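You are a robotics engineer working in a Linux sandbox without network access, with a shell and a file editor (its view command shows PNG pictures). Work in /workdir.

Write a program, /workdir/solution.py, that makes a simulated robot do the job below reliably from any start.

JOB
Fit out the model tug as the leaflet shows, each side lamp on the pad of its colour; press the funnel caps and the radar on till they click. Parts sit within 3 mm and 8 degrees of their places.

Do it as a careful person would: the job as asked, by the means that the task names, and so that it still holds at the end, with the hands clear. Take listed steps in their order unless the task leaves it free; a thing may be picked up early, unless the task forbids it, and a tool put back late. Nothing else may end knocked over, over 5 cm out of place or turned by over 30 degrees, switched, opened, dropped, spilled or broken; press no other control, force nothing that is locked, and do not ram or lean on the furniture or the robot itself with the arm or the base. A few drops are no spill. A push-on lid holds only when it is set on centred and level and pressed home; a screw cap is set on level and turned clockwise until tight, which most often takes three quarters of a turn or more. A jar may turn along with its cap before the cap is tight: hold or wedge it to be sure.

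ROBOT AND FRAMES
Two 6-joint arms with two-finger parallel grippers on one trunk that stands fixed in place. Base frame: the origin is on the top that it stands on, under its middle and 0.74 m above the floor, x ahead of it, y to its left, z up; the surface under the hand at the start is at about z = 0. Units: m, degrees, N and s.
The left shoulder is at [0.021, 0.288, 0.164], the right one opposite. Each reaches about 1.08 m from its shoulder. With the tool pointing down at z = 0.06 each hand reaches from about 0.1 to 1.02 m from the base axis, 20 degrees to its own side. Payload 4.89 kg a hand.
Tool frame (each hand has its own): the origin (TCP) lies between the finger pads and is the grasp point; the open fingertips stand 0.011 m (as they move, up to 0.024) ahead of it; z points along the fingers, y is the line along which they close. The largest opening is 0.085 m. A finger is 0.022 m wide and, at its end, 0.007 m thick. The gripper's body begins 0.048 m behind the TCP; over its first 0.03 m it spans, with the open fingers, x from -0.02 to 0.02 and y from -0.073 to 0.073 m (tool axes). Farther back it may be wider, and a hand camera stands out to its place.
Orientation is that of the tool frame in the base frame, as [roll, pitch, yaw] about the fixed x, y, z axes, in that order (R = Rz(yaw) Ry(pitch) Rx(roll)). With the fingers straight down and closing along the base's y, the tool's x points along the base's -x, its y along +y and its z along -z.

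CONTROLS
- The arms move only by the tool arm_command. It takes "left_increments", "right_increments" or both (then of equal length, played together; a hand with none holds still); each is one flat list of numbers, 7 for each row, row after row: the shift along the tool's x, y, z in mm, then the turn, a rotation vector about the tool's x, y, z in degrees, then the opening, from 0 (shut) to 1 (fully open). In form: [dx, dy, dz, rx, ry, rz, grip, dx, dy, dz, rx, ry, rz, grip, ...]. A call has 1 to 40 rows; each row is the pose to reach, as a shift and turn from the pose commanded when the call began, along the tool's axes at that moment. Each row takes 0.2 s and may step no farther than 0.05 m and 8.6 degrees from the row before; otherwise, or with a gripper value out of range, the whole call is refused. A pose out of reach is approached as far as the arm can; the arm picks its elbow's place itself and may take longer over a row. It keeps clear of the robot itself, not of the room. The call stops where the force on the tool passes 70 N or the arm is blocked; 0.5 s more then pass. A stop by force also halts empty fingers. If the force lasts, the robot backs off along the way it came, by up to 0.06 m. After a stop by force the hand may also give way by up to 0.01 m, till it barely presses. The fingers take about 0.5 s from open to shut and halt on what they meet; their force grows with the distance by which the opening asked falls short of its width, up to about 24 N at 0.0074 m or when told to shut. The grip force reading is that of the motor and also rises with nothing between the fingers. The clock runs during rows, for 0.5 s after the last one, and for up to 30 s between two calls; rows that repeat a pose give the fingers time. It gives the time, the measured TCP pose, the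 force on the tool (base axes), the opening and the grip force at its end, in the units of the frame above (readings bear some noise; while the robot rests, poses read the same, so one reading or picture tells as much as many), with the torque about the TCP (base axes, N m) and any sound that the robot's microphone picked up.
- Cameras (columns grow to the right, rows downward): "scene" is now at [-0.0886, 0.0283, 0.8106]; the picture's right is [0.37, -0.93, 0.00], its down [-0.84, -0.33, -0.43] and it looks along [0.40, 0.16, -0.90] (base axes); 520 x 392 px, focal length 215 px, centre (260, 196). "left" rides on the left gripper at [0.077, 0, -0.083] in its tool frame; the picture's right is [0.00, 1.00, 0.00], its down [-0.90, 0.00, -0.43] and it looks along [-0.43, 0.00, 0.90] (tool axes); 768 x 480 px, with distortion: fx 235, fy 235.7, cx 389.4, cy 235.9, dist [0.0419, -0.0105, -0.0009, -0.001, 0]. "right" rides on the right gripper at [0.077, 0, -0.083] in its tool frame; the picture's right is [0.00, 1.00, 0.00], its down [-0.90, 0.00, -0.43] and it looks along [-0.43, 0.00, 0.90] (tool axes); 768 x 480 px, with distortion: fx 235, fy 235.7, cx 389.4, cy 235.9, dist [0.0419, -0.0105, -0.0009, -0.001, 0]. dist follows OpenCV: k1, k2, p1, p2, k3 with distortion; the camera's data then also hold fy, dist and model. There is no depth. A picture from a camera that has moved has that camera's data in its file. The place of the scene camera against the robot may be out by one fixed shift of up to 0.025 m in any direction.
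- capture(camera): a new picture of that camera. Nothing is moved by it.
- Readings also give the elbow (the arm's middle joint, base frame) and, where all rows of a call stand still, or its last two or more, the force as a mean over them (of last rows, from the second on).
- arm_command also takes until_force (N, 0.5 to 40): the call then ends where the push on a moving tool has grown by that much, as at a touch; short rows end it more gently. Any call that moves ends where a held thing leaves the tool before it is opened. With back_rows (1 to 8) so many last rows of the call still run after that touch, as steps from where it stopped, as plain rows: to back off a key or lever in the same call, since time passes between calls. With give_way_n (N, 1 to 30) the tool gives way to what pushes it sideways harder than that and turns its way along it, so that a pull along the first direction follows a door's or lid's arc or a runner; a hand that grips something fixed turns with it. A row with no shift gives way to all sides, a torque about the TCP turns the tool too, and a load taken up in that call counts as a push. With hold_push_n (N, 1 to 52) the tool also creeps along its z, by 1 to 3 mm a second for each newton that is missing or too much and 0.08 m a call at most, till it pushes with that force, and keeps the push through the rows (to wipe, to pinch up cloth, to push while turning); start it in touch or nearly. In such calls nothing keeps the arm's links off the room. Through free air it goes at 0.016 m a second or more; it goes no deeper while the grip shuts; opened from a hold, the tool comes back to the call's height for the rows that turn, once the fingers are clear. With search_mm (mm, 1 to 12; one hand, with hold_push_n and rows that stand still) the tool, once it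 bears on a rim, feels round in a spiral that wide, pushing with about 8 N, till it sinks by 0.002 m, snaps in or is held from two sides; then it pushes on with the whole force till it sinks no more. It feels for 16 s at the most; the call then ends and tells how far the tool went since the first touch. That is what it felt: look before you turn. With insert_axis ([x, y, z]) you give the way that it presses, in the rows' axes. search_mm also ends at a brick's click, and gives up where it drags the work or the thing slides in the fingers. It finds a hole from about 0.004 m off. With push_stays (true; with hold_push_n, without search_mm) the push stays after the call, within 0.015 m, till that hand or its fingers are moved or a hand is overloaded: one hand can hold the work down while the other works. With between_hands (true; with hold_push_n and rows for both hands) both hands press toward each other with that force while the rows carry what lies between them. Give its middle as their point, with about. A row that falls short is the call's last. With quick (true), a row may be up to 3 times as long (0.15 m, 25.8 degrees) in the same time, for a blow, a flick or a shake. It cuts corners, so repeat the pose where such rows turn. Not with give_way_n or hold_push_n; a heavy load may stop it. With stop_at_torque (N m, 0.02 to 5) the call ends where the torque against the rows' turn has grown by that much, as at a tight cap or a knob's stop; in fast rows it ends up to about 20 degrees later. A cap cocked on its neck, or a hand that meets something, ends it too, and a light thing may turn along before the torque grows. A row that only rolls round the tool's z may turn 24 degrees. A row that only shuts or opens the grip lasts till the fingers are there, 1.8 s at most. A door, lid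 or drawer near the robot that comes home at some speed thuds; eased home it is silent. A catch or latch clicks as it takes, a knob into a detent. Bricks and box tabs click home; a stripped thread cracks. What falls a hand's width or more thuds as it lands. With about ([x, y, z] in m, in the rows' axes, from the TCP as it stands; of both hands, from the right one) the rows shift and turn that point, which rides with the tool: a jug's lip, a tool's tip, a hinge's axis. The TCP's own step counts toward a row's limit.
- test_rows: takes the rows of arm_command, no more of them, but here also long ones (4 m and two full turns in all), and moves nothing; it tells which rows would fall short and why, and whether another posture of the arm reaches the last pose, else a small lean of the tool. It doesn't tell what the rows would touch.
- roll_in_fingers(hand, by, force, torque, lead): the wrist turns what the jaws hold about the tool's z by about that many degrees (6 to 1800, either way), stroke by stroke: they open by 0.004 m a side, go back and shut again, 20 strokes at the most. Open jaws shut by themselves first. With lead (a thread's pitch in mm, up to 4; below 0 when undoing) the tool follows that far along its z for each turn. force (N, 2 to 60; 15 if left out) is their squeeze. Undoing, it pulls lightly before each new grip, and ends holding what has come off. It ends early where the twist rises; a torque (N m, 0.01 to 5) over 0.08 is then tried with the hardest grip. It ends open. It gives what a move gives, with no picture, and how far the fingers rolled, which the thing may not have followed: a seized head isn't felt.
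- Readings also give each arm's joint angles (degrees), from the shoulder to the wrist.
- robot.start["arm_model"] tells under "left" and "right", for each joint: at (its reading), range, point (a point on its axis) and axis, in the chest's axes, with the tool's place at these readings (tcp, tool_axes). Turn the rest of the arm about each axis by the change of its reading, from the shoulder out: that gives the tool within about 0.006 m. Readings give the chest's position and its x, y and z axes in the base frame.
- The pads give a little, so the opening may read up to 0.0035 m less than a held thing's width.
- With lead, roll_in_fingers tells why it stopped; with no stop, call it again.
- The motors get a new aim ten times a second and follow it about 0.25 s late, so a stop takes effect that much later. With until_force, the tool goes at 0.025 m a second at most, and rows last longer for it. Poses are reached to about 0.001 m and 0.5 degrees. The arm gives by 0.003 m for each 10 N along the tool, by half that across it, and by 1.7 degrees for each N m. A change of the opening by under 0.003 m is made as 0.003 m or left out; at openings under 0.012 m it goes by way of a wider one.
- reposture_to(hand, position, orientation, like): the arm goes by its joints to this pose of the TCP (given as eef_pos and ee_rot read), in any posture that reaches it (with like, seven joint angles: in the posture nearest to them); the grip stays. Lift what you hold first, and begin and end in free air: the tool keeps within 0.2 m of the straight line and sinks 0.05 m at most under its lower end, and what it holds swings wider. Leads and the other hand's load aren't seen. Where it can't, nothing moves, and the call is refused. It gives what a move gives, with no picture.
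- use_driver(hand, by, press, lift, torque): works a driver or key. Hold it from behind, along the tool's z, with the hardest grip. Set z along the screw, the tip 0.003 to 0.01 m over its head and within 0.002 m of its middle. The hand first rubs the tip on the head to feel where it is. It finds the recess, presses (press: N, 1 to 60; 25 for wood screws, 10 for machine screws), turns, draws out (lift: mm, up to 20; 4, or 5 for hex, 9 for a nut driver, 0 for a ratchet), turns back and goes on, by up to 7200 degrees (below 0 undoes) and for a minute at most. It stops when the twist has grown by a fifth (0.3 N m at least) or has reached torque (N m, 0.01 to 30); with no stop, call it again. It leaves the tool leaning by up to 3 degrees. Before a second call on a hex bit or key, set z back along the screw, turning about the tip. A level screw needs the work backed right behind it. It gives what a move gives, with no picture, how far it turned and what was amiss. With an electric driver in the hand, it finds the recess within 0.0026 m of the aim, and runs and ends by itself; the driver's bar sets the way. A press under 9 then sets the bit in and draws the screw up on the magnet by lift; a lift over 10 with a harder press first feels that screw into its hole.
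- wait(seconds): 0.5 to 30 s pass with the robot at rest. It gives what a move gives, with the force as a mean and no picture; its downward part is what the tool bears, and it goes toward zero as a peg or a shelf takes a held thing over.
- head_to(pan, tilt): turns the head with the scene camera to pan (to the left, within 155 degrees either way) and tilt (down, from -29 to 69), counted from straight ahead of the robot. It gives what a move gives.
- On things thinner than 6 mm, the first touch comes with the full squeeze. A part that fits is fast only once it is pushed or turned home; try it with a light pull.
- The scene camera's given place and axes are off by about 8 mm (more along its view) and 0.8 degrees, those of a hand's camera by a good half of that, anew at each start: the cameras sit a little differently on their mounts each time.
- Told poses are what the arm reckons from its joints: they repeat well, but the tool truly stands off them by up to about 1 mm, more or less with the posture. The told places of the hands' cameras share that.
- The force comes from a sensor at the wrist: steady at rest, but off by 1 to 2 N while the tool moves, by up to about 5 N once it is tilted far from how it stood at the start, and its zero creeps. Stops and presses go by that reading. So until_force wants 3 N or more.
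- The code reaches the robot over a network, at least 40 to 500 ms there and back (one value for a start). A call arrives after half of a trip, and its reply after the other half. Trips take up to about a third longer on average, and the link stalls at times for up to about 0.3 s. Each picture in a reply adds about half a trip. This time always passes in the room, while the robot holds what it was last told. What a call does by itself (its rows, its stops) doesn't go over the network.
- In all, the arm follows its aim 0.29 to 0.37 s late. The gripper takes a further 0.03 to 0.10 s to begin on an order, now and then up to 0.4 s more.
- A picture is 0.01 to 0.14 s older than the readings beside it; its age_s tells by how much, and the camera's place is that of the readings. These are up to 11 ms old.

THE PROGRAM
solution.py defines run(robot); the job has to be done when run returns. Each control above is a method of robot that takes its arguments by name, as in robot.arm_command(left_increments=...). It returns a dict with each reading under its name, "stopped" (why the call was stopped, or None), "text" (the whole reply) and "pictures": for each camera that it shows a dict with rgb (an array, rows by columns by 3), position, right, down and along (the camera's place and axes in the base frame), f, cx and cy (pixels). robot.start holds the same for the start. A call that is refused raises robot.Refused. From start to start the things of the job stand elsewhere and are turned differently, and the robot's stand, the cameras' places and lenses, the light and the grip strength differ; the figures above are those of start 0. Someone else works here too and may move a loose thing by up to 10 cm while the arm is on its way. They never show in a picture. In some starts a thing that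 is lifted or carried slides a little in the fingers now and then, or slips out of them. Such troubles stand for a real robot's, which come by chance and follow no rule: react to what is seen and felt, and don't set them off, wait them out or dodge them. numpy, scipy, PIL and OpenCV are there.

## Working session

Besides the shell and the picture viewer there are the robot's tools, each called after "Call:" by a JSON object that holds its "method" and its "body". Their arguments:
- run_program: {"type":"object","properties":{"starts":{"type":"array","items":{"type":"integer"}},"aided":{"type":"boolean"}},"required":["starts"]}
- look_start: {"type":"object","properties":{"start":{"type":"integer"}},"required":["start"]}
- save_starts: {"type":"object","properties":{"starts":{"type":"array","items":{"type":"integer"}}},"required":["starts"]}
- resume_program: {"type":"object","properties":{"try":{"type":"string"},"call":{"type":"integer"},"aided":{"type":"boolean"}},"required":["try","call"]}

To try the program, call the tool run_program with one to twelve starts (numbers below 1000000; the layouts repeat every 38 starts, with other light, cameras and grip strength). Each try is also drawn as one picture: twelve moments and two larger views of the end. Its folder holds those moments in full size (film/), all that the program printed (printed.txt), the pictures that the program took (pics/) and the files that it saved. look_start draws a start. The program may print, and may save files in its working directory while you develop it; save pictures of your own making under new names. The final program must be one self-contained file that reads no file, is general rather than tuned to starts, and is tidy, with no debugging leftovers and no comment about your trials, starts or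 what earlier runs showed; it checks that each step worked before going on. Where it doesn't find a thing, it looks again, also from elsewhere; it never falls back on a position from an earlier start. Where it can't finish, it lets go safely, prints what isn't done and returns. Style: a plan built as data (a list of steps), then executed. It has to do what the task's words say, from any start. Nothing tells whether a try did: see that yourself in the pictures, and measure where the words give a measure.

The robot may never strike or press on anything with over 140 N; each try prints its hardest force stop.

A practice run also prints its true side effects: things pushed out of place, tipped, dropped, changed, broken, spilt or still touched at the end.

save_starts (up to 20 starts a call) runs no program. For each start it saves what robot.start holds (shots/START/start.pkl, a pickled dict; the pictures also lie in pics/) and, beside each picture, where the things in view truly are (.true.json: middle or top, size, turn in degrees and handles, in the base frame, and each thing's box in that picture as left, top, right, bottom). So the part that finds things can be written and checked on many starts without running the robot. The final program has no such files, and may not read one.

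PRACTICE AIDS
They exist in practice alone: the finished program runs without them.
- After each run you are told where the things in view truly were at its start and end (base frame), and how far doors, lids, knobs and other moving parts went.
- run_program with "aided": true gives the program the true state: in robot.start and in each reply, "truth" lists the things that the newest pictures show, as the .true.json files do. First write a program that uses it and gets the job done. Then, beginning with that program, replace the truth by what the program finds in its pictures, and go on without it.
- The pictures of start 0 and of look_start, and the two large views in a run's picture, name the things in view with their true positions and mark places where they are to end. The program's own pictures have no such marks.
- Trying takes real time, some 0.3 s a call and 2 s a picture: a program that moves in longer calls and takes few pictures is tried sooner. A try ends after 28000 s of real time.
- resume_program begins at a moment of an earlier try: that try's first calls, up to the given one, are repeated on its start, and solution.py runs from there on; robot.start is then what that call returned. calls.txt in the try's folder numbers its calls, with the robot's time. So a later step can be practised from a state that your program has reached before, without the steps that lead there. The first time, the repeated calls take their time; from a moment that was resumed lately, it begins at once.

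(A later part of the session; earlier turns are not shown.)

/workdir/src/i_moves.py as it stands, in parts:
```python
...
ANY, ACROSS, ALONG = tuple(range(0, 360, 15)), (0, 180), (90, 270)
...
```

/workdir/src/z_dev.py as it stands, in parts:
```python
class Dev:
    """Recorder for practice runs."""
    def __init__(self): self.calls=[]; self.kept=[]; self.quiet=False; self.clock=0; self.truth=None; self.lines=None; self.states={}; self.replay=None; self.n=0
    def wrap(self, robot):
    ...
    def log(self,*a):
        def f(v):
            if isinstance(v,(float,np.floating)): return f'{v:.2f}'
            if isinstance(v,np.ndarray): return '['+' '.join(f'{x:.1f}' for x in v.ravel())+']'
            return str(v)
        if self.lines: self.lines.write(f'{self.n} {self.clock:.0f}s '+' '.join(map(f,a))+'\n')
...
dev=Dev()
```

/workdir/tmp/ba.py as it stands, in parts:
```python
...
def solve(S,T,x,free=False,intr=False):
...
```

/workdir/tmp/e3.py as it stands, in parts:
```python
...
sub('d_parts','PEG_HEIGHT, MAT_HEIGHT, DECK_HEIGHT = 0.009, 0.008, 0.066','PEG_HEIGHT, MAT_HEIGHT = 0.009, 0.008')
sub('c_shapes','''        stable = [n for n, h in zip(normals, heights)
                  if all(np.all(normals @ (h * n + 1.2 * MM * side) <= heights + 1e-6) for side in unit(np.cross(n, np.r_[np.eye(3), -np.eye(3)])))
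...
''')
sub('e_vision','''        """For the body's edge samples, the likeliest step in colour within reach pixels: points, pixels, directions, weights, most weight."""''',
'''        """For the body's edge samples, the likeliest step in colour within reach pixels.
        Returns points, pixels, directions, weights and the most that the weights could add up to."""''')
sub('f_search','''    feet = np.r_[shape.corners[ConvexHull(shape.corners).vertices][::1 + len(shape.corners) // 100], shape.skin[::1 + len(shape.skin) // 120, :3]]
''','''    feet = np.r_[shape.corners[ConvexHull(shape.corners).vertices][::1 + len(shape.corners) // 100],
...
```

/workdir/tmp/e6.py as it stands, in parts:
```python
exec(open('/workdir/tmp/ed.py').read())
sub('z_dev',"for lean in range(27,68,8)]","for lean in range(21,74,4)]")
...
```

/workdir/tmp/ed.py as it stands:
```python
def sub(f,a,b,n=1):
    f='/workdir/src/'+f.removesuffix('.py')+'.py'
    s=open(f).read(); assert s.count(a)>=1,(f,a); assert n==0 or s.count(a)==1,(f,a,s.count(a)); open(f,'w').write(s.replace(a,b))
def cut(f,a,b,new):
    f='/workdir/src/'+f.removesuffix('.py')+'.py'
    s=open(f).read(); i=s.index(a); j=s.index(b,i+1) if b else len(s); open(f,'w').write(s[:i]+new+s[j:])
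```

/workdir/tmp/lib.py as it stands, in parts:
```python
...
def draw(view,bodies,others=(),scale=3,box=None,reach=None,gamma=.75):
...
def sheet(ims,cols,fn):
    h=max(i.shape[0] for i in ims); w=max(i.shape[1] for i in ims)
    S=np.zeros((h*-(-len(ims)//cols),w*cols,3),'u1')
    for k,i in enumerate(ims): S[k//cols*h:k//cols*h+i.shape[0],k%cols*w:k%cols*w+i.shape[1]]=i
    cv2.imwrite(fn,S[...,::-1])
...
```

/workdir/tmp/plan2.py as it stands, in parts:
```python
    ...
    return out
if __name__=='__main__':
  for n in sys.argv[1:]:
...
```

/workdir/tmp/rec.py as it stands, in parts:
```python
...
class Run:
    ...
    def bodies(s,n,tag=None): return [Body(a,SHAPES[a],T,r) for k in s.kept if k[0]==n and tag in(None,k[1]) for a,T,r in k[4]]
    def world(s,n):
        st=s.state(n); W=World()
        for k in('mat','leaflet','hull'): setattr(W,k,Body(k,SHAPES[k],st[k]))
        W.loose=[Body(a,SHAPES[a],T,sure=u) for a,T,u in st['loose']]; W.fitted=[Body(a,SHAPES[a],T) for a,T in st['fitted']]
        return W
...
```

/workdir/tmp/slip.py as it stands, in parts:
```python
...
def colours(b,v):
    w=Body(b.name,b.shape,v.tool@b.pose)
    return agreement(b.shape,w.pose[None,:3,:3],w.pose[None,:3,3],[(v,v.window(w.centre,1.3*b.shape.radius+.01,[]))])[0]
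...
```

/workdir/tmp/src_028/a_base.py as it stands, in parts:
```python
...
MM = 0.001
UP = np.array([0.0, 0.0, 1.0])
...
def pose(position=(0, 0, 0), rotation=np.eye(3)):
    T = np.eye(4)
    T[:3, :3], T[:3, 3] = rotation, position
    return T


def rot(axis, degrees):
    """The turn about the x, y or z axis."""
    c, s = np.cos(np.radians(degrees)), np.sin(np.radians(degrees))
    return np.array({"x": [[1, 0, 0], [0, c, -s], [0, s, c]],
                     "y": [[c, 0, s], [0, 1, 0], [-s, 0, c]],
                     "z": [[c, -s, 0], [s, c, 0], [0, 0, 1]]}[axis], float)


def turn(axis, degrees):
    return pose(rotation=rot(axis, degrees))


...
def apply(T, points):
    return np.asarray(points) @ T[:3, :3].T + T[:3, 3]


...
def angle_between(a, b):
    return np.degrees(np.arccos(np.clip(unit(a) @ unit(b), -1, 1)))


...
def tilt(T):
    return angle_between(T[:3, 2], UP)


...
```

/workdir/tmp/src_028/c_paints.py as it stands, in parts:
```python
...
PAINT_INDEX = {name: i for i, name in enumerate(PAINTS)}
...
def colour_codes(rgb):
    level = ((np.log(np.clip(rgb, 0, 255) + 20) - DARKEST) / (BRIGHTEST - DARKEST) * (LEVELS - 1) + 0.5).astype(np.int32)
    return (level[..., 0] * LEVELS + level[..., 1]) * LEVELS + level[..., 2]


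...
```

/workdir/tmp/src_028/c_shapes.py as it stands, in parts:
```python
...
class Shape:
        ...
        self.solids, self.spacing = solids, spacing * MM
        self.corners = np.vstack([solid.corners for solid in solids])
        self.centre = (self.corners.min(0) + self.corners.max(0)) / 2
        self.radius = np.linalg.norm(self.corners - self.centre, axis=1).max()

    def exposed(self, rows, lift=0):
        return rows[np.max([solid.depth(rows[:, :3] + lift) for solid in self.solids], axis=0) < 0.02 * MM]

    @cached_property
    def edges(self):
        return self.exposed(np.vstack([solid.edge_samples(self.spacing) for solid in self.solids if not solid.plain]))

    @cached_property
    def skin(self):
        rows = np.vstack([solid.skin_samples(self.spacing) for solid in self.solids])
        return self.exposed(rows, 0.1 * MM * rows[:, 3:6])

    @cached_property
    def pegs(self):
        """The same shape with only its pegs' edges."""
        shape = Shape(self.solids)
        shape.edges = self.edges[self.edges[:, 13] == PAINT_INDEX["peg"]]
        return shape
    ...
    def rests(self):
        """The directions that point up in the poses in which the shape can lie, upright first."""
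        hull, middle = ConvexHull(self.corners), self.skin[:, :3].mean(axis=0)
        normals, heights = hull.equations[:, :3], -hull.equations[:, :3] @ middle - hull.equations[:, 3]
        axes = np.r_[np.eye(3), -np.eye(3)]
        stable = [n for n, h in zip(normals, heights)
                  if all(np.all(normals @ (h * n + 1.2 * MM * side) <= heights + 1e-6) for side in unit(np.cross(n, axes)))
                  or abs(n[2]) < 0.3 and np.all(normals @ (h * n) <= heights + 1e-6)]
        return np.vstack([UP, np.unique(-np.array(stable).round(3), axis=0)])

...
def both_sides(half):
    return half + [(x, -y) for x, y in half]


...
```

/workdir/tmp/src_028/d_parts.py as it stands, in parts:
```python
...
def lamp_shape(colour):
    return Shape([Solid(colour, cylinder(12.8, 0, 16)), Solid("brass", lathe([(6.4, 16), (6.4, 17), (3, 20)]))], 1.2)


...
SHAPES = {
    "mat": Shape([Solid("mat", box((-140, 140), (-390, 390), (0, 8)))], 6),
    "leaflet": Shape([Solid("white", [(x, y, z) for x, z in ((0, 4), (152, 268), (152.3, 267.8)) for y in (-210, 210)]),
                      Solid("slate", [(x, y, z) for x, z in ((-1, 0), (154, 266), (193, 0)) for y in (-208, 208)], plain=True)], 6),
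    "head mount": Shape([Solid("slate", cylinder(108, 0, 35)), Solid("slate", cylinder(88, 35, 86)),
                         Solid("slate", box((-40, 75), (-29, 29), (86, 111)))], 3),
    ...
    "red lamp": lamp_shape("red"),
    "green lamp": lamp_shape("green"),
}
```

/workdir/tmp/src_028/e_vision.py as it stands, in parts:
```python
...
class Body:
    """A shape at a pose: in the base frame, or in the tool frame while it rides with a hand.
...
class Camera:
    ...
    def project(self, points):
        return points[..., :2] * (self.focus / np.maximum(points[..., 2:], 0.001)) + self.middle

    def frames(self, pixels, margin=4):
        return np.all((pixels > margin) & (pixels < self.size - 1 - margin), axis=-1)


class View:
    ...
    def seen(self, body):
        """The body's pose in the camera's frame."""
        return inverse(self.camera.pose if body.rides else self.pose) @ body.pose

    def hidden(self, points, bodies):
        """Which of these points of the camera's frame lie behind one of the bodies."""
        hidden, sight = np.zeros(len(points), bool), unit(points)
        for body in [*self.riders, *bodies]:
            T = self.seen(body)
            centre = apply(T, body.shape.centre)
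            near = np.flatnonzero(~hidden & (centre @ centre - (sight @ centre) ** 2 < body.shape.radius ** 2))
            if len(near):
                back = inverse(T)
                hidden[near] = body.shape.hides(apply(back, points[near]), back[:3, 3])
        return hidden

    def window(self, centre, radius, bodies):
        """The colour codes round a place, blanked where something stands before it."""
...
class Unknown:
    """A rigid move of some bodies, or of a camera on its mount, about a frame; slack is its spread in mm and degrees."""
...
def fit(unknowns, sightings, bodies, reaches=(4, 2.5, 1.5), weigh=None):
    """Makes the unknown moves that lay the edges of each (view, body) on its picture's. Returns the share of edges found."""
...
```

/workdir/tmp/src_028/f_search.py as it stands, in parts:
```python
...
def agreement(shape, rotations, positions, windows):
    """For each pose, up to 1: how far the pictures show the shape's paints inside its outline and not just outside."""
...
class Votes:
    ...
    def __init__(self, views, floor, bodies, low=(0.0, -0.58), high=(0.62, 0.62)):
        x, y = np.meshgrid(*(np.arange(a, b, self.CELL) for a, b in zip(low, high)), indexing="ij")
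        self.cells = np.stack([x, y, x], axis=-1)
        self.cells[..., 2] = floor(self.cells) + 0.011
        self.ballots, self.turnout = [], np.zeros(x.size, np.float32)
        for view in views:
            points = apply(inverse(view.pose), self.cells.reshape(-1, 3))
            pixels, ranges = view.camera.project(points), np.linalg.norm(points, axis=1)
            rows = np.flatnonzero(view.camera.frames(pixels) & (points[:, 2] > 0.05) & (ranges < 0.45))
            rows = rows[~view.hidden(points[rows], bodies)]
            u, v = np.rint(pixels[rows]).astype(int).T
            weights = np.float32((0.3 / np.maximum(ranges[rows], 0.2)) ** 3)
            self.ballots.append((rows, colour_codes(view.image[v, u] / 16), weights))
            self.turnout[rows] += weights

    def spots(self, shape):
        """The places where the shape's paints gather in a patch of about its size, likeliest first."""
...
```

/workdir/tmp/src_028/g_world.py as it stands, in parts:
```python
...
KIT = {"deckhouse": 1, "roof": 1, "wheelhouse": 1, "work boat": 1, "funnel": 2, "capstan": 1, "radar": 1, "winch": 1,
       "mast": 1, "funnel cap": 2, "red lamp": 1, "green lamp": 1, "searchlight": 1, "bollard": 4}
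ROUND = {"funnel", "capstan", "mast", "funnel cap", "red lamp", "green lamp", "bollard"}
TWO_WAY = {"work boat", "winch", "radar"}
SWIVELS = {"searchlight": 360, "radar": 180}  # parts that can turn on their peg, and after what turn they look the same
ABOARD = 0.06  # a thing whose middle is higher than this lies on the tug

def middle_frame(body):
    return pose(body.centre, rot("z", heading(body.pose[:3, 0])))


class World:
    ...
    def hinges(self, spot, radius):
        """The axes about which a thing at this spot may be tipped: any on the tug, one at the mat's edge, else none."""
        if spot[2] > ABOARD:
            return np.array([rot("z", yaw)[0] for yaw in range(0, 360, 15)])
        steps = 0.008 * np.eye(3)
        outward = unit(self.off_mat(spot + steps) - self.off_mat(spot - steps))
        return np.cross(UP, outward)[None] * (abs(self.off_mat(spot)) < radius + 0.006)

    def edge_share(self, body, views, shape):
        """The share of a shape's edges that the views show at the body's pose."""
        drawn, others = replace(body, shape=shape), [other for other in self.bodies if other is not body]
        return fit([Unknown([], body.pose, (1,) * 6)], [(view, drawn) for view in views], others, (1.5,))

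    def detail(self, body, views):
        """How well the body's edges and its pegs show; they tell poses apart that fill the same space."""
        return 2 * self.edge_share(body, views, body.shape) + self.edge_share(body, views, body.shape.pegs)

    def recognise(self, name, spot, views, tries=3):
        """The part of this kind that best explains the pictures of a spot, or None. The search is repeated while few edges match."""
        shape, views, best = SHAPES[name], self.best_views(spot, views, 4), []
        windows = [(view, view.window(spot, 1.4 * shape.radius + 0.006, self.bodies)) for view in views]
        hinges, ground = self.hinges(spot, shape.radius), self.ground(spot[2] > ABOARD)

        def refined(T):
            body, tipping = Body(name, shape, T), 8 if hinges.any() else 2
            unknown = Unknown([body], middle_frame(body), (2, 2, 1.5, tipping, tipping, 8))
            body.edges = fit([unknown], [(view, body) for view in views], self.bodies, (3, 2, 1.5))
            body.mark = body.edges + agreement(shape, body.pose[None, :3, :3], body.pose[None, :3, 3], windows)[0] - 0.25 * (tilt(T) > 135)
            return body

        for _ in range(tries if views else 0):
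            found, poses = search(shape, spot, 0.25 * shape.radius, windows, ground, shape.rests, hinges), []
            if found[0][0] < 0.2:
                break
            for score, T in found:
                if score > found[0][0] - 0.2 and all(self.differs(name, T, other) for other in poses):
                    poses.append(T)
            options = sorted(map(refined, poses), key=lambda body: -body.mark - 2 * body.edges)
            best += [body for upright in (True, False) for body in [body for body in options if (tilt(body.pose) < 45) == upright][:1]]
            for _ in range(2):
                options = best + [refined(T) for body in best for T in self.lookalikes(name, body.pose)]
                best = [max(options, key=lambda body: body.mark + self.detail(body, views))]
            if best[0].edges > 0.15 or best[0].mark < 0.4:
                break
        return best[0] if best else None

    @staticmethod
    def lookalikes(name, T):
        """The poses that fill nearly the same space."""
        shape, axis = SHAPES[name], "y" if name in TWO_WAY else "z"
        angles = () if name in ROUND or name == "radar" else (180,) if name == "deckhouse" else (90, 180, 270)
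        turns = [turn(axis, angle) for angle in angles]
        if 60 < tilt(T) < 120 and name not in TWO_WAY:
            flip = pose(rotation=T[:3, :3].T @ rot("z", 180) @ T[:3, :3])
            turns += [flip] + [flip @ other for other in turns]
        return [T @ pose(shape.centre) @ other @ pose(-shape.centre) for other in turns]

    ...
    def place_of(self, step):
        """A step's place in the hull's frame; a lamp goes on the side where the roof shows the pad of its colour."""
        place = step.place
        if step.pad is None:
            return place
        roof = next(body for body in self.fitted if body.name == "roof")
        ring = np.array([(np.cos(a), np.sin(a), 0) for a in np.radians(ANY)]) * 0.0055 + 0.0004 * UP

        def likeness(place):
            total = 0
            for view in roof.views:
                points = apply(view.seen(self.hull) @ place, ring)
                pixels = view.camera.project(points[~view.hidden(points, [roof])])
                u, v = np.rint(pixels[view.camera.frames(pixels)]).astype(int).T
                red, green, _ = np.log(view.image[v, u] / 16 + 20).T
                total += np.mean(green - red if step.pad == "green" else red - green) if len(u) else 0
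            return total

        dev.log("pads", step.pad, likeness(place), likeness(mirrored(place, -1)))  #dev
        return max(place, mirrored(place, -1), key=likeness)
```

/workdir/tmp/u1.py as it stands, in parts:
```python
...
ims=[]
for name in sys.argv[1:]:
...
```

```bash
cd /workdir && export OMP_NUM_THREADS=1 && cat > tmp/e_s1.py <<'E'
exec(open('/workdir/tmp/ed.py').read())
sub('d_parts','''    "green lamp": lamp_shape("green"),
}
''','''    "green lamp": lamp_shape("green"),
}
# Where the sockets are in the foot of a part that has more than the one in its middle.
SOCKETS = {"work boat": both_sides([(0, 16)]), "winch": both_sides([(0, 10)]),
           "deckhouse": [(-40, 0), (40, 0)], "wheelhouse": [(-13, 0), (13, 0)], "roof": [(-12, 0), (12, 0)]}
''')
sub('g_world','''    def detail(self, body, views):''','''    def sockets_show(self, body, views):
        """From -1 to 1: whether the views that face the body's foot show its sockets as dark spots."""
        others, signs = [other for other in self.bodies if other is not body], []
        for view, socket in itertools.product(views, SOCKETS.get(body.name, [(0, 0)])):
            T = view.seen(body) @ pose(np.r_[socket, 0] * MM)
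            points = apply(T, np.r_[0.0015 * RING, 0.005 * RING])
            pixels = view.camera.project(points)
            if angle_between(T[:3, 2], T[:3, 3]) < 60 and view.camera.frames(pixels).all() and not view.hidden(points, others).any():
                inner, outer = np.median(view.colours(pixels).mean(axis=1).reshape(2, -1), axis=1) + 10
                signs.append(np.clip(np.log(outer / inner) / 0.25 - 1, -1, 1))
                dev.ratios.append(np.log(outer / inner))  #dev
        return sum(signs) / (len(signs) + 0.5)

    def detail(self, body, views):''')
sub('g_world','''ABOARD = 0.06''','''RING = np.array([rot("z", angle)[0] for angle in range(0, 360, 15)])
ABOARD = 0.06''')
sub('g_world','''            return np.array([rot("z", yaw)[0] for yaw in range(0, 360, 15)])''','''            return RING''')
sub('g_world','''        ring = np.array([(np.cos(a), np.sin(a), 0) for a in np.radians(ANY)]) * 0.0055 + 0.0004 * UP
''','')
sub('g_world','''apply(view.seen(self.hull) @ place, ring)''','''apply(view.seen(self.hull) @ place, 0.0055 * RING + 0.0004 * UP)''')
sub('g_world','''                u, v = np.rint(pixels[view.camera.frames(pixels)]).astype(int).T
                red, green, _ = np.log(view.image[v, u] / 16 + 20).T
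                total += np.mean(green - red if step.pad == "green" else red - green) if len(u) else 0''','''                red, green, _ = np.log(view.colours(pixels[view.camera.frames(pixels)]) + 20).T
                total += np.mean(green - red if step.pad == "green" else red - green) if len(red) else 0''')
sub('e_vision','''    def hidden(self, points, bodies):''','''    def colours(self, pixels):
        u, v = np.rint(pixels).astype(int).T
        return np.maximum(self.image[v, u], 0) / 16

    def hidden(self, points, bodies):''')
sub('f_search','''            u, v = np.rint(pixels[rows]).astype(int).T
''','')
sub('f_search','colour_codes(view.image[v, u] / 16)','colour_codes(view.colours(pixels[rows]))')
sub('z_dev','self.replay=None; self.n=0','self.replay=None; self.n=0; self.ratios=[]')
E
cat tmp/ed.py; python3 tmp/e_s1.py
cat > tmp/u2.py <<'E'
exec(open('/workdir/tmp/rec.py').read())
for n,s in SHAPES.items():
    if n in KIT: print(n, s.rests[:,2].min().round(2), end='; ')
print()
for name in sys.argv[1:]:
    R=Run(name+'/')
    for k in R.kept:
        if k[1]=='flipped':
            n=k[0]; b=R.bodies(n,'flipped')[0]; W=R.world(n); W.loose=[]
            ns=[m for m in range(n+1,n+12) if R.calls[m][0]=='capture'][:4]; V=[R.view(m) for m in ns]
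            fit([Unknown([b],middle_frame(b),(2,2,1.5,4,4,8))],[(v,b) for v in V],W.bodies,(4,3,2,1.5))
            dev.ratios=[]; s=W.sockets_show(b,V); r=np.array(dev.ratios)
            t=time.time(); f=W.recognise(b.name,b.centre,V[:3],8)
            print(b.name,ns,'tilt %.0f'%tilt(b.pose),'show %.2f'%s,r,'| found tilt %.0f mark %.2f'%(tilt(f.pose),f.mark),'%.1fs'%(time.time()-t))
E
python3 tmp/u2.py 029_start290 029_start309
```

```text
def sub(f,a,b,n=1):
    f='/workdir/src/'+f.removesuffix('.py')+'.py'
    s=open(f).read(); assert s.count(a)>=1,(f,a); assert n==0 or s.count(a)==1,(f,a,s.count(a)); open(f,'w').write(s.replace(a,b))
def cut(f,a,b,new):
    f='/workdir/src/'+f.removesuffix('.py')+'.py'
    s=open(f).read(); i=s.index(a); j=s.index(b,i+1) if b else len(s); open(f,'w').write(s[:i]+new+s[j:])
deckhouse -1.0; roof -1.0; wheelhouse -1.0; work boat -1.0; winch -1.0; funnel -1.0; capstan 0.1; mast -1.0; radar -1.0; funnel cap -1.0; searchlight 0.0; bollard 0.09; red lamp -1.0; green lamp -1.0; 
capstan [85, 87, 89, 92] tilt 180 show 0.89 [0.89 1.51 1.51 1.93] | found tilt 2 mark 0.86 2.0s
funnel cap [142, 144, 146, 148] tilt 179 show 0.89 [0.63 1.16 1.91 1.96] | found tilt 179 mark 0.86 0.2s
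roof [409, 411, 413, 415] tilt 180 show 0.94 [1.49 1.7  1.68 1.54 1.08 1.08 1.35 1.31] | found tilt 180 mark 1.17 0.4s
winch [462, 465, 467] tilt 180 show 0.92 [1.3  1.15 2.57 2.63 2.4  2.63] | found tilt 180 mark 0.76 0.4s
work boat [524, 526, 528, 530] tilt 180 show 0.94 [1.86 1.72 1.1  0.79 1.25 1.37 1.54 1.42] | found tilt 180 mark 0.80 0.3s
deckhouse [581, 583, 585, 587] tilt 180 show 0.94 [1.27 1.02 1.14 1.74 1.88 1.69 1.97 1.99] | found tilt 180 mark 1.01 0.4s
capstan [92, 94, 96, 98] tilt 180 show 0.89 [1.11 0.75 1.51 2.02] | found tilt 3 mark 0.86 2.0s
funnel cap [143, 145, 147, 149] tilt 179 show 0.83 [1.09 0.44 1.29 1.92] | found tilt 178 mark 0.89 0.2s
bollard [293, 295, 297, 300] tilt 179 show 0.89 [0.89 1.08 1.52 1.97] | found tilt 3 mark 0.92 0.2s
roof [358, 360, 362, 365] tilt 180 show 0.94 [0.66 0.97 1.37 1.31 1.57 1.69 2.   1.68] | found tilt 180 mark 1.14 0.4s
winch [418, 420, 422, 424] tilt 180 show 0.94 [1.37 1.53 1.32 1.34 2.01 2.19 2.66 2.6 ] | found tilt 180 mark 0.90 0.3s
work boat [474, 476, 478, 480] tilt 180 show 0.94 [0.71 0.76 1.44 1.35 1.44 1.44 2.04 1.94] | found tilt 180 mark 0.96 0.3s
deckhouse [530, 532, 534, 537] tilt 180 show -0.13 [ 0.    0.52 -0.    0.65 -0.01  0.23 -0.01  0.93] | found tilt 0 mark 1.28 0.4s
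```

```bash
cd /workdir && export OMP_NUM_THREADS=1 && python3 tmp/u1.py 029_start309; sed -n 135,150p runs/029_start309/log.txt | cut -c1-160
```

```text
capstan 90 [90, 92, 94, 96, 98]
funnel cap 141 [141, 143, 145, 147, 149]
bollard 291 [291, 293, 295, 297, 300]
roof 356 [356, 358, 360, 362, 365]
winch 416 [416, 418, 420, 422, 424]
work boat 472 [472, 474, 476, 478, 480]
deckhouse 528 [528, 530, 532, 534, 537]
487 1070s flip deckhouse aside left at [313. 333.  26.] w58 tilt0 lean29>61 sure=True cost1.4
493 1095s confirm 1.39 1.21 [0.6 0.7 0.2 -0.1 0.0 -0.0]
495 1100s at grasp [0.1 -0.6 0.2 0.1 -0.0 0.1] [-2.5 1.0 3.0]
496 1101s width 58.00 58.00 [-2.0 0.9 2.9]
497 1101s settled 0 [0.3 0.1 0.4] [-0.2 -0.2 -0.2]
501 1110s held 0.40 0.36 [-0.3 -0.0 -0.5 -0.1 0.4 -0.0]
512 1138s inspect deckhouse 1.17 0.37 [-0.1 0.2 28.0 179.1 0.3 -0.5] 90.05
512 1138s flip deckhouse aside left at [259. 343.  67.] w58 tilt90 lean61>29 sure=True cost1.5
515 1146s confirm 0.77 1.17 [-0.0 -0.1 0.0 -0.1 0.1 -0.0]
517 1154s at grasp [-0.1 0.6 0.2 -0.4 0.4 0.0] [-4.4 1.1 7.0]
518 1156s width 58.00 58.00 [-4.5 0.7 7.2]
519 1156s settled 0 [-0.9 0.0 0.4] [-0.0 0.4 0.1]
523 1165s held 0.57 0.62 [-0.4 0.0 0.2 0.5 -0.2 0.1]
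537 1193s flipped deckhouse [274.4 315.8 19.5]
579 1260s STEP 99  cpu 267.42 MB 248
```

View /workdir/tmp/o.png

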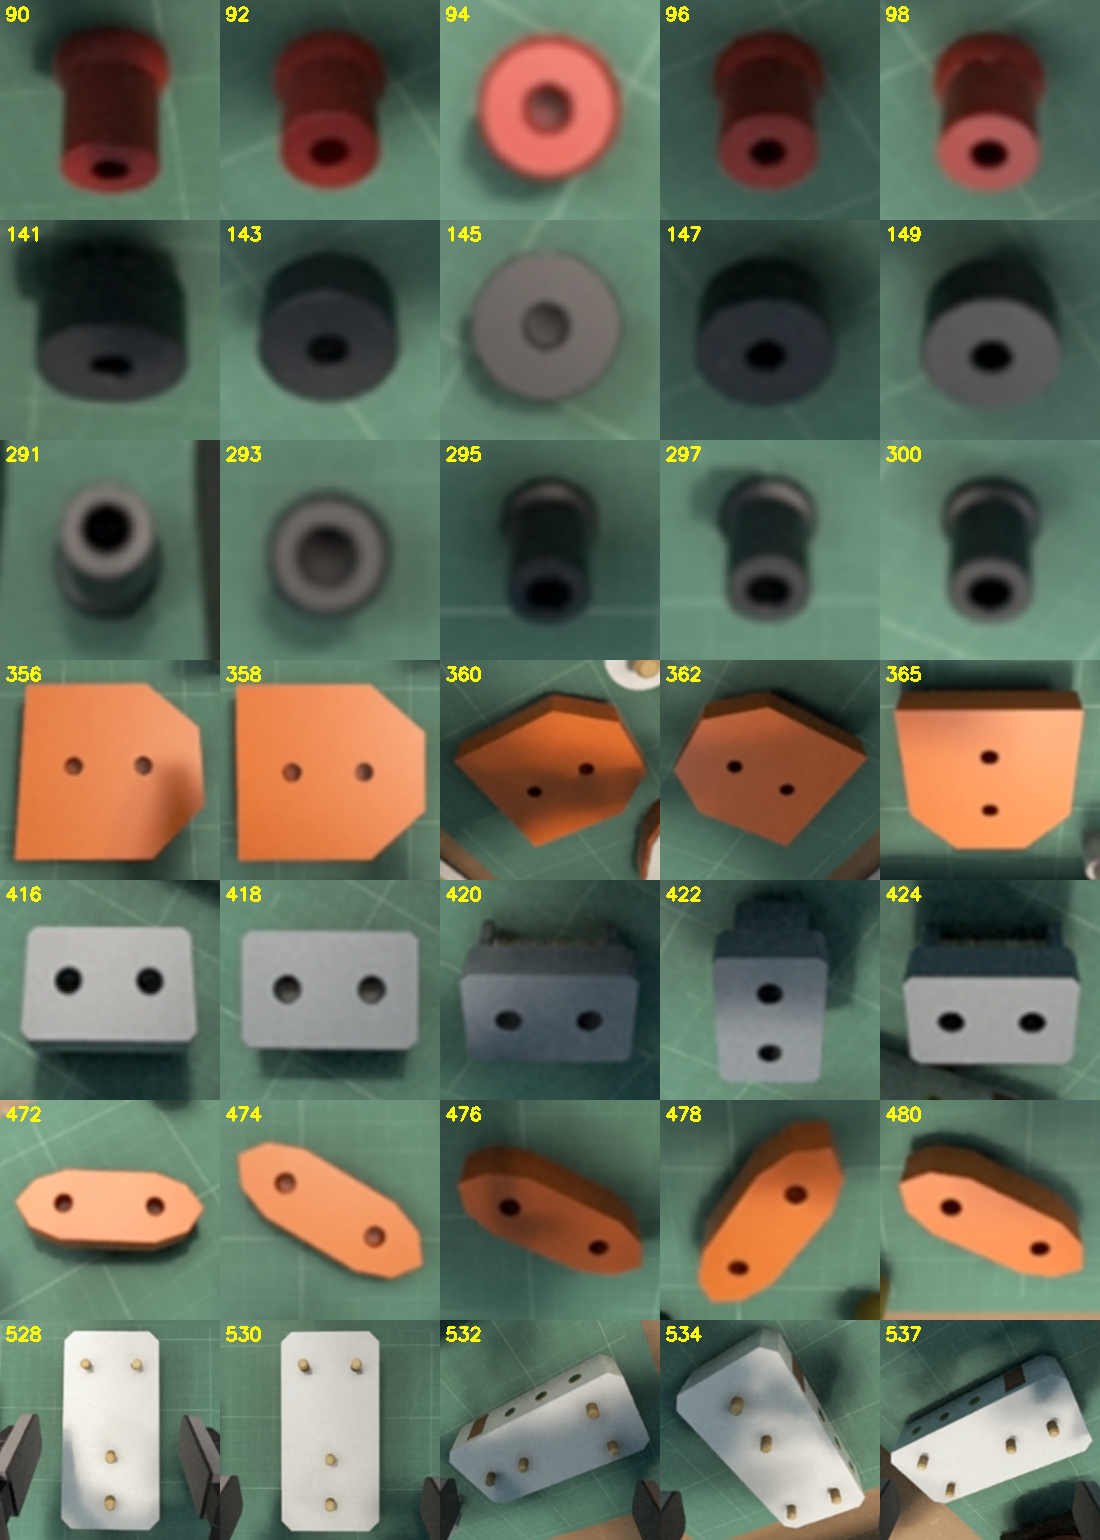

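```bash
cd /workdir && export OMP_NUM_THREADS=1 && cat > tmp/e_s2.py <<'E'
exec(open('/workdir/tmp/ed.py').read())
sub('g_world','''                inner, outer = np.median(view.colours(pixels).mean(axis=1).reshape(2, -1), axis=1) + 10
                signs.append(np.clip(np.log(outer / inner) / 0.25 - 1, -1, 1))
                dev.ratios.append(np.log(outer / inner))  #dev
''','''                inner, outer = np.median(view.colours(pixels).mean(axis=1).reshape(2, -1), axis=1)
                signs.append(np.clip((0.78 * outer - inner) / (0.15 * outer + 6), -1, 1))
''')
sub('g_world','''        """How well the body's edges and its pegs show; they tell poses apart that fill the same space."""
        return 2 * self.edge_share(body, views, body.shape) + self.edge_share(body, views, body.shape.pegs)
''','''        """How well the body's edges, pegs and sockets show; they tell poses apart that fill the same space."""
        edges, pegs = (self.edge_share(body, views, shape) for shape in (body.shape, body.shape.pegs))
        return 2 * edges + pegs + 0.6 * self.sockets_show(body, views)
''')
sub('g_world','''for T in self.lookalikes(name, body.pose)]''','''for T in self.lookalikes(name, body.pose, reversing=True)]''')
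cut('g_world','''    def lookalikes(name, T):''','''    @staticmethod
    def differs''','''    def lookalikes(name, T, reversing=False):
        """The poses that fill nearly the same space; reversing, also those that swap the foot and the top."""
        middle, axis = SHAPES[name].middle, "y" if name in TWO_WAY else "z"
        angles = () if name in ROUND or name == "radar" else (180,) if name == "deckhouse" else (90, 180, 270)
        turns = [turn(axis, angle) for angle in angles]
        if reversing and name not in TWO_WAY:
            flip = pose(rotation=T[:3, :3].T @ rot("z", 180) @ T[:3, :3]) if 45 < tilt(T) < 135 else turn("x", 180)
            turns += [flip] + [flip @ other for other in turns]
        return [T @ pose(middle) @ other @ pose(-middle) for other in turns]

''')
sub('c_shapes','''    @cached_property
    def pegs(self):''','''    @cached_property
    def middle(self):
        """The centre of the shape without its pegs."""
        return Shape([solid for solid in self.solids if solid.paint != PAINT_INDEX["peg"]]).centre

    @cached_property
    def pegs(self):''')
sub('c_shapes','''        hull, middle = ConvexHull(self.corners), self.skin[:, :3].mean(axis=0)
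        normals, heights = hull.equations[:, :3], -hull.equations[:, :3] @ middle - hull.equations[:, 3]''','''        hull, balance = ConvexHull(self.corners), self.skin[:, :3].mean(axis=0)
        normals, heights = hull.equations[:, :3], -hull.equations[:, :3] @ balance - hull.equations[:, 3]''')
sub('z_dev','; self.ratios=[]','')
E
python3 tmp/e_s2.py; sed -i 's/dev.ratios=\[\]; //; s/; r=np.array(dev.ratios)/; r=""/' tmp/u2.py; python3 tmp/u2.py 029_start290 029_start309 | tail -13
cat > tmp/u3.py <<'E'
exec(open('/workdir/tmp/rec.py').read())
NEW=World
ns_={}; exec(open('/workdir/tmp/src_028/g_world.py').read(),globals()); OLD=World; World=NEW
import re
def cases(name):
    R=Run(name+'/')
    for l in open(R.dir+'/log.txt'):
        m=re.match(r'(\d+) \d+s inspect ([a-z ]+?) ([-\d.]+) ([-\d.]+) \[(.*)\] ([\d.]+)',l)
        if not m: continue
        n=int(m[1]); caps=[k for k in range(n,max(n-12,0),-1) if R.calls[k][0]=='capture'][:3][::-1]; V=[R.view(k) for k in caps]
        A=sum(np.eye(3)-np.outer(v.pose[:3,2],v.pose[:3,2]) for v in V); b=sum((np.eye(3)-np.outer(v.pose[:3,2],v.pose[:3,2]))@v.pose[:3,3] for v in V)
        spot=np.linalg.solve(A,b); W=R.world(n); W.loose=[p for p in W.loose if np.linalg.norm(p.centre-spot)>.02 and p.name!=m[2]]
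        yield R,n,m[2],spot,V,W,float(m[6])
def same(name,a,b):
    return not NEW.differs(name,a.pose,b.pose)
if __name__=='__main__':
  ims=[]; tot=0; tt=[0,0]
  for name in sys.argv[1:]:
    for R,n,part,spot,V,W,t0 in cases(name):
        out=[]
        for i,C in enumerate((OLD,NEW)):
            W.__class__=C; t=time.time(); out.append(W.recognise(part,spot,V,8)); tt[i]+=time.time()-t
        a,b=out; tot+=1
        if a is None or b is None or not same(part,a,b):
            print(name,n,part,'run tilt %.0f'%t0,*[f and 'tilt %.0f mark %.2f sock %.2f'%(tilt(f.pose),f.mark,W.sockets_show(f,V)) for f in out],flush=True)
            if a and b:
                for f in out:
                    for v in V[:3]:
                        im=draw(v,[f],scale=200); cv2.putText(im,f'{name[-3:]} {n}',(5,20),0,.6,(255,255,0),2); ims.append(im)
        elif tilt(b.pose)>45: print('   ok',name,n,part,'tilt %.0f sock %.2f'%(tilt(b.pose),W.sockets_show(b,V)))
  print(tot,tt)
  if ims: sheet(ims[:54],6,'/workdir/tmp/o.png')
E
time python3 tmp/u3.py 029_start309 029_start290 027_start291 027_start297
```

```text
capstan [85, 87, 89, 92] tilt 180 show 0.89  | found tilt 180 mark 1.08 0.3s
funnel cap [142, 144, 146, 148] tilt 179 show 0.89  | found tilt 179 mark 0.85 0.2s
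roof [409, 411, 413, 415] tilt 180 show 0.94  | found tilt 180 mark 1.17 0.8s
winch [462, 465, 467] tilt 180 show 0.92  | found tilt 180 mark 0.76 0.3s
work boat [524, 526, 528, 530] tilt 180 show 0.94  | found tilt 180 mark 0.82 0.3s
deckhouse [581, 583, 585, 587] tilt 180 show 0.94  | found tilt 180 mark 1.01 1.3s
capstan [92, 94, 96, 98] tilt 180 show 0.89  | found tilt 179 mark 0.98 0.3s
funnel cap [143, 145, 147, 149] tilt 179 show 0.84  | found tilt 178 mark 0.91 0.2s
bollard [293, 295, 297, 300] tilt 179 show 0.89  | found tilt 180 mark 0.92 0.3s
roof [358, 360, 362, 365] tilt 180 show 0.94  | found tilt 180 mark 1.14 0.8s
winch [418, 420, 422, 424] tilt 180 show 0.94  | found tilt 180 mark 0.90 0.3s
work boat [474, 476, 478, 480] tilt 180 show 0.94  | found tilt 180 mark 0.95 0.3s
deckhouse [530, 532, 534, 537] tilt 180 show -0.11  | found tilt 0 mark 1.29 0.6s
   ok 029_start309 73 capstan tilt 85 sock 0.00
   ok 029_start309 125 funnel cap tilt 90 sock 0.00
   ok 029_start309 156 radar tilt 89 sock 0.55
   ok 029_start309 177 radar tilt 89 sock 0.00
   ok 029_start309 197 radar tilt 89 sock 0.00
   ok 029_start309 218 radar tilt 89 sock 0.00
   ok 029_start309 239 radar tilt 89 sock 0.00
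   ok 029_start309 275 bollard tilt 86 sock 0.00
   ok 029_start309 336 roof tilt 90 sock 0.80
   ok 029_start309 401 winch tilt 102 sock 0.67
   ok 029_start309 455 work boat tilt 90 sock 0.00
029_start309 512 deckhouse run tilt 90 tilt 90 mark 1.10 sock 0.00 tilt 90 mark 1.17 sock 0.54
   ok 029_start290 67 capstan tilt 85 sock 0.00
   ok 029_start290 121 funnel cap tilt 89 sock 0.00
   ok 029_start290 154 radar tilt 90 sock 0.00
   ok 029_start290 176 radar tilt 89 sock 0.18
   ok 029_start290 197 radar tilt 89 sock 0.00
   ok 029_start290 218 radar tilt 89 sock 0.00
   ok 029_start290 238 radar tilt 89 sock 0.64
   ok 029_start290 278 bollard tilt 84 sock 0.00
   ok 029_start290 300 bollard tilt 85 sock 0.00
   ok 029_start290 322 bollard tilt 85 sock 0.00
   ok 029_start290 344 bollard tilt 84 sock 0.00
   ok 029_start290 388 roof tilt 90 sock 0.00
   ok 029_start290 442 winch tilt 94 sock 0.00
   ok 029_start290 505 work boat tilt 90 sock 0.67
029_start290 563 deckhouse run tilt 90 tilt 90 mark 1.16 sock 0.00 tilt 90 mark 1.18 sock 0.00
027_start291 241 deckhouse run tilt 90 tilt 90 mark 1.17 sock 0.00 tilt 90 mark 1.20 sock 0.67
   ok 027_start291 526 radar tilt 89 sock 0.00
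   ok 027_start291 549 radar tilt 90 sock 0.67
   ok 027_start297 501 radar tilt 90 sock 0.00
62 [26.175228118896484, 30.421103715896606]
real	1m6.895s
user	1m2.748s
sys	0m0.767s
```

View /workdir/tmp/o.png

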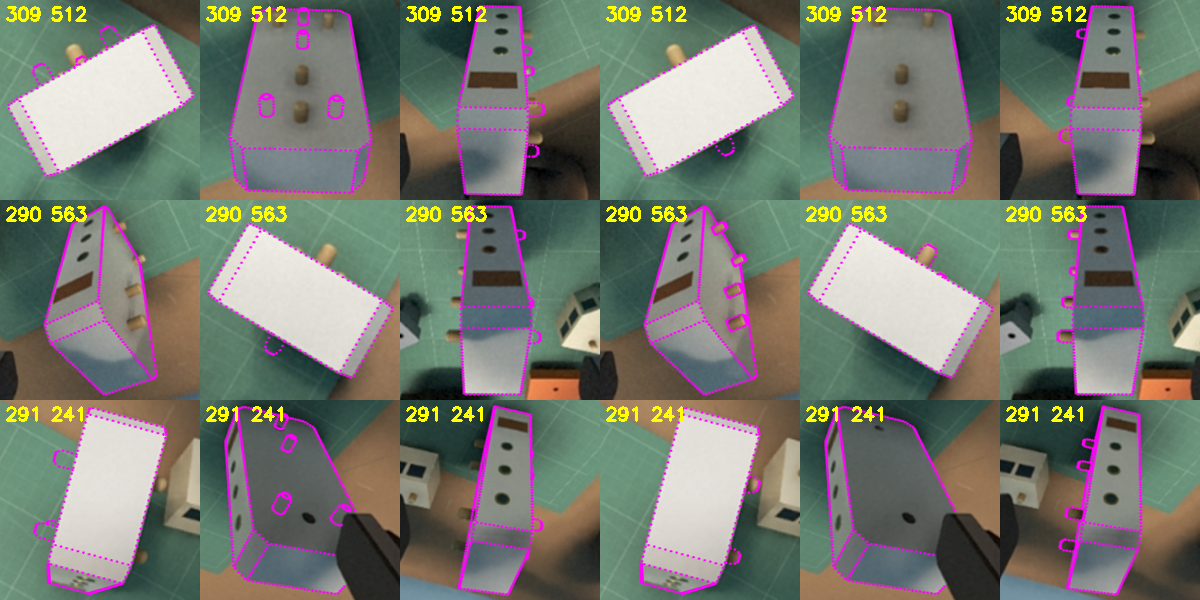

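```bash
cd /workdir && grep -n "deckhouse" runs/027_start291/log.txt | cut -c1-170
```

```text
115:205 422s STEP 7 deckhouse cpu 111.57 MB 260
116:205 422s move deckhouse final right at [219. 443.  26.] w58 tilt7 lean20>25 sure=False cost1.2
117:218 461s inspect deckhouse 1.07 0.44 [0.6 -0.4 27.6 0.5 179.9 -0.5] 173.77
118:218 461s move deckhouse aside left at [219. 442.  16.] w61 tilt174 lean40>61 sure=True cost3.6
124:235 516s move deckhouse aside right at [293. 323.  71.] w6 tilt90 lean43>47 sure=False cost6.8
125:241 531s inspect deckhouse 1.20 0.42 [-29.8 32.4 12.1 -56.6 164.4 -22.1] 89.97
126:241 531s move deckhouse aside left at [295. 369.  67.] w58 tilt90 lean55>35 sure=True cost1.9
132:256 568s move deckhouse final left at [273. 321.  27.] w58 tilt0 lean12>12 sure=True cost0.3
148:279 612s sits deckhouse 1.46 0.62 [-0.0 0.1 -0.1 0.2 0.1 0.1] [329.1 225.1]
```

```bash
cd /workdir && export OMP_NUM_THREADS=1 && cat > tmp/u4.py <<'E'
__name__='x'
exec(open('/workdir/tmp/u3.py').read())
ims=[]
for name,N in (('029_start309',512),('027_start291',218),('029_start290',563)):
  for R,n,part,spot,V,W,t0 in cases(name):
    if n!=N: continue
    f=W.recognise(part,spot,V,8); shape=f.shape
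    windows=[(v,v.window(spot,1.4*shape.radius+.006,W.bodies)) for v in V]
    for T in [f.pose]+W.lookalikes(part,f.pose,True):
        b=Body(part,shape,T); e=fit([Unknown([b],middle_frame(b),(2,2,1.5,2,2,8))],[(v,b) for v in V],W.bodies,(3,2,1.5))
        print(name,n,'tilt %.0f edges %.2f agree %.2f'%(tilt(b.pose),e,agreement(shape,b.pose[None,:3,:3],b.pose[None,:3,3],windows)[0]),'edge1.5 %.2f pegs %.2f sock %.2f'%(W.edge_share(b,V,shape),W.edge_share(b,V,shape.pegs),W.sockets_show(b,V)))
        if n!=563: ims+=[draw(v,[b],scale=200) for v in V]
sheet(ims,6,'/workdir/tmp/o.png')
E
python3 tmp/u4.py
```

```text
029_start309 512 tilt 90 edges 0.37 agree 0.80 edge1.5 0.37 pegs 0.02 sock 0.57
029_start309 512 tilt 90 edges 0.37 agree 0.82 edge1.5 0.37 pegs 0.02 sock 0.54
029_start309 512 tilt 90 edges 0.37 agree 0.83 edge1.5 0.37 pegs 0.24 sock 0.00
029_start309 512 tilt 90 edges 0.32 agree 0.79 edge1.5 0.32 pegs 0.02 sock 0.00
027_start291 218 tilt 6 edges 0.41 agree 0.88 edge1.5 0.41 pegs 0.30 sock 0.00
027_start291 218 tilt 6 edges 0.33 agree 0.88 edge1.5 0.33 pegs 0.01 sock 0.00
027_start291 218 tilt 174 edges 0.44 agree 0.85 edge1.5 0.44 pegs 0.00 sock 0.04
027_start291 218 tilt 174 edges 0.44 agree 0.87 edge1.5 0.44 pegs 0.00 sock 0.04
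029_start290 563 tilt 90 edges 0.38 agree 0.81 edge1.5 0.38 pegs 0.32 sock 0.00
029_start290 563 tilt 90 edges 0.31 agree 0.81 edge1.5 0.32 pegs 0.03 sock 0.00
029_start290 563 tilt 90 edges 0.37 agree 0.79 edge1.5 0.36 pegs 0.02 sock 0.00
029_start290 563 tilt 90 edges 0.36 agree 0.80 edge1.5 0.36 pegs 0.01 sock 0.00
```

View /workdir/tmp/o.png

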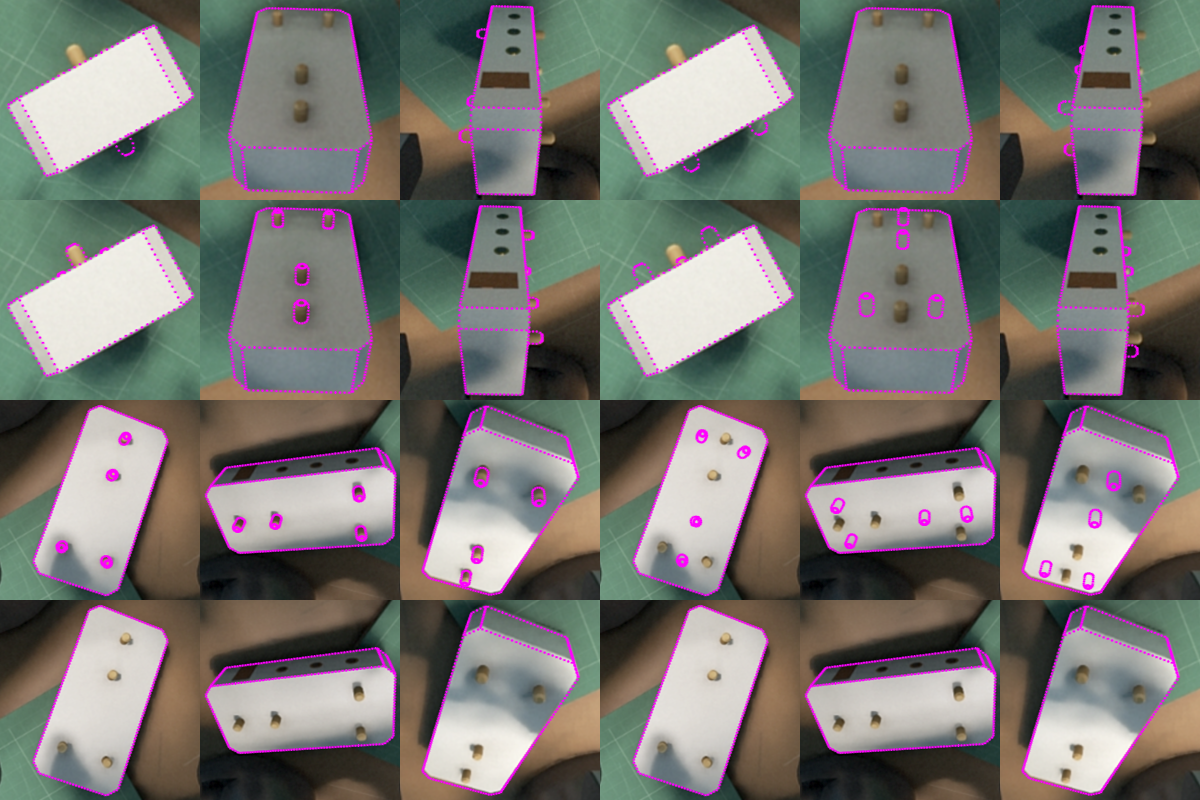

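```bash
cd /workdir && export OMP_NUM_THREADS=1 && python3 - <<'E'
exec(open('/workdir/tmp/ed.py').read())
sub('g_world','return 2 * edges + pegs + 0.6 * self.sockets_show(body, views)','return 2 * edges + 2.5 * pegs + 0.6 * self.sockets_show(body, views)')
E
timeout 570 python3 tmp/u3.py 029_start309 $(ls runs | grep -E '^02[67]_') > tmp/u3.txt 2>&1; grep -v "   ok" tmp/u3.txt; grep "   ok" tmp/u3.txt | awk '{print $NF}' | sort -n | uniq -c | tr '\n' ';'
```

```text
029_start309 512 deckhouse run tilt 90 tilt 90 mark 1.10 sock 0.00 tilt 90 mark 1.20 sock 0.00
026_start283 418 searchlight run tilt 90 tilt 91 mark 0.87 sock 0.00 tilt 92 mark 0.66 sock 0.67
301 [141.62087726593018, 181.71512365341187]
     74 0.00;      1 0.16;      2 0.23;      1 0.55;      1 0.66;     16 0.67;      2 0.80;
```

View /workdir/tmp/o.png

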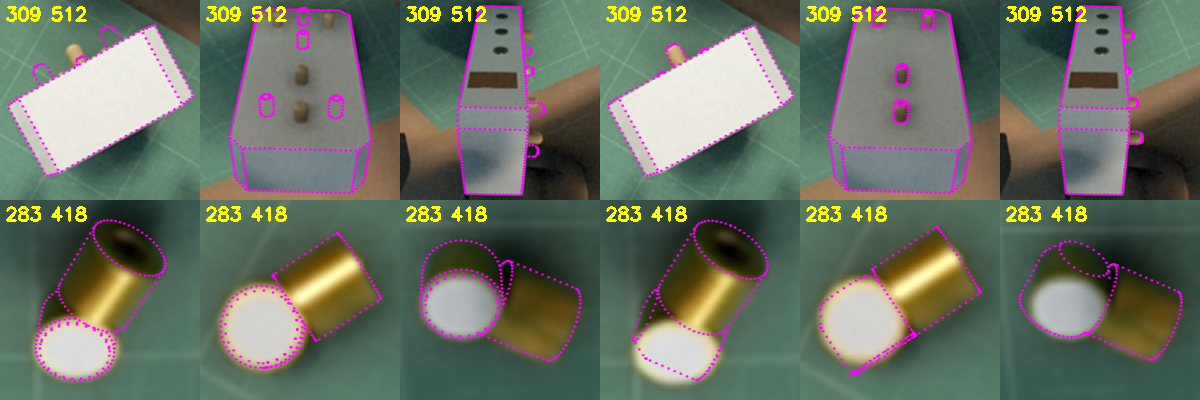

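```bash
cd /workdir && grep -c . tmp/u3.txt; tail -3 tmp/u3.txt; grep -n "searchlight" runs/026_start283/log.txt | cut -c1-170
```

```text
100
   ok 027_start301 481 radar tilt 119 sock 0.80
   ok 027_start301 502 radar tilt 89 sock 0.00
301 [141.62087726593018, 181.71512365341187]
218:349 718s STEP 14 searchlight cpu 114.53 MB 247
219:349 718s move searchlight aside left at [ 175. -388.    7.] w15 tilt90 lean20>20 sure=False cost1.6
220:360 753s inspect searchlight 0.93 0.20 [-0.8 -0.6 -0.1 -1.1 1.7 1.1] 88.77
221:360 753s move searchlight aside left at [ 175. -387.    7.] w14 tilt89 lean24>23 sure=True cost1.8
225:366 769s TROUBLE the fingers did not close on the searchlight as they should
226:368 772s move searchlight aside left at [ 175. -387.    6.] w14 tilt89 lean24>24 sure=False cost1.6
227:376 798s inspect searchlight 0.94 0.23 [15.8 1.1 3.9 -14.5 -17.7 88.4] 91.40
228:376 798s move searchlight aside left at [ 173. -399.    7.] w14 tilt91 lean20>21 sure=True cost2.5
231:381 811s move searchlight aside left at [ 173. -399.    7.] w15 tilt91 lean24>25 sure=True cost3.0
235:386 825s TROUBLE the fingers did not close on the searchlight as they should
236:388 829s move searchlight aside left at [ 172. -399.    7.] w14 tilt93 lean24>26 sure=False cost2.6
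237:397 856s inspect searchlight 0.91 0.25 [-0.1 -4.7 2.2 12.0 1.1 4.1] 90.90
238:397 856s move searchlight aside left at [ 169. -405.    7.] w14 tilt91 lean20>21 sure=True cost2.3
244:412 892s move searchlight aside left at [ 375. -145.   15.] w14 tilt90 lean35>55 sure=False cost2.9
245:418 902s inspect searchlight 0.87 0.16 [0.2 -0.6 0.7 2.6 -0.8 -0.2] 90.44
246:418 902s move searchlight aside left at [ 376. -146.   15.] w14 tilt90 lean35>55 sure=True cost2.8
253:435 937s move searchlight final left at [ 375. -145.   22.] w14 tilt0 lean12>12 sure=True cost0.1
266:455 973s sits searchlight 0.87 0.26 [-0.1 0.4 0.1 0.0 0.1 0.1] [154.7 124.6 90.1 83.8]
343:564 1202s sits searchlight 1.01 0.24 [-0.2 0.2 -0.0 -0.1 -0.1 -1.5] [164.7 134.5 97.2 100.0]
```

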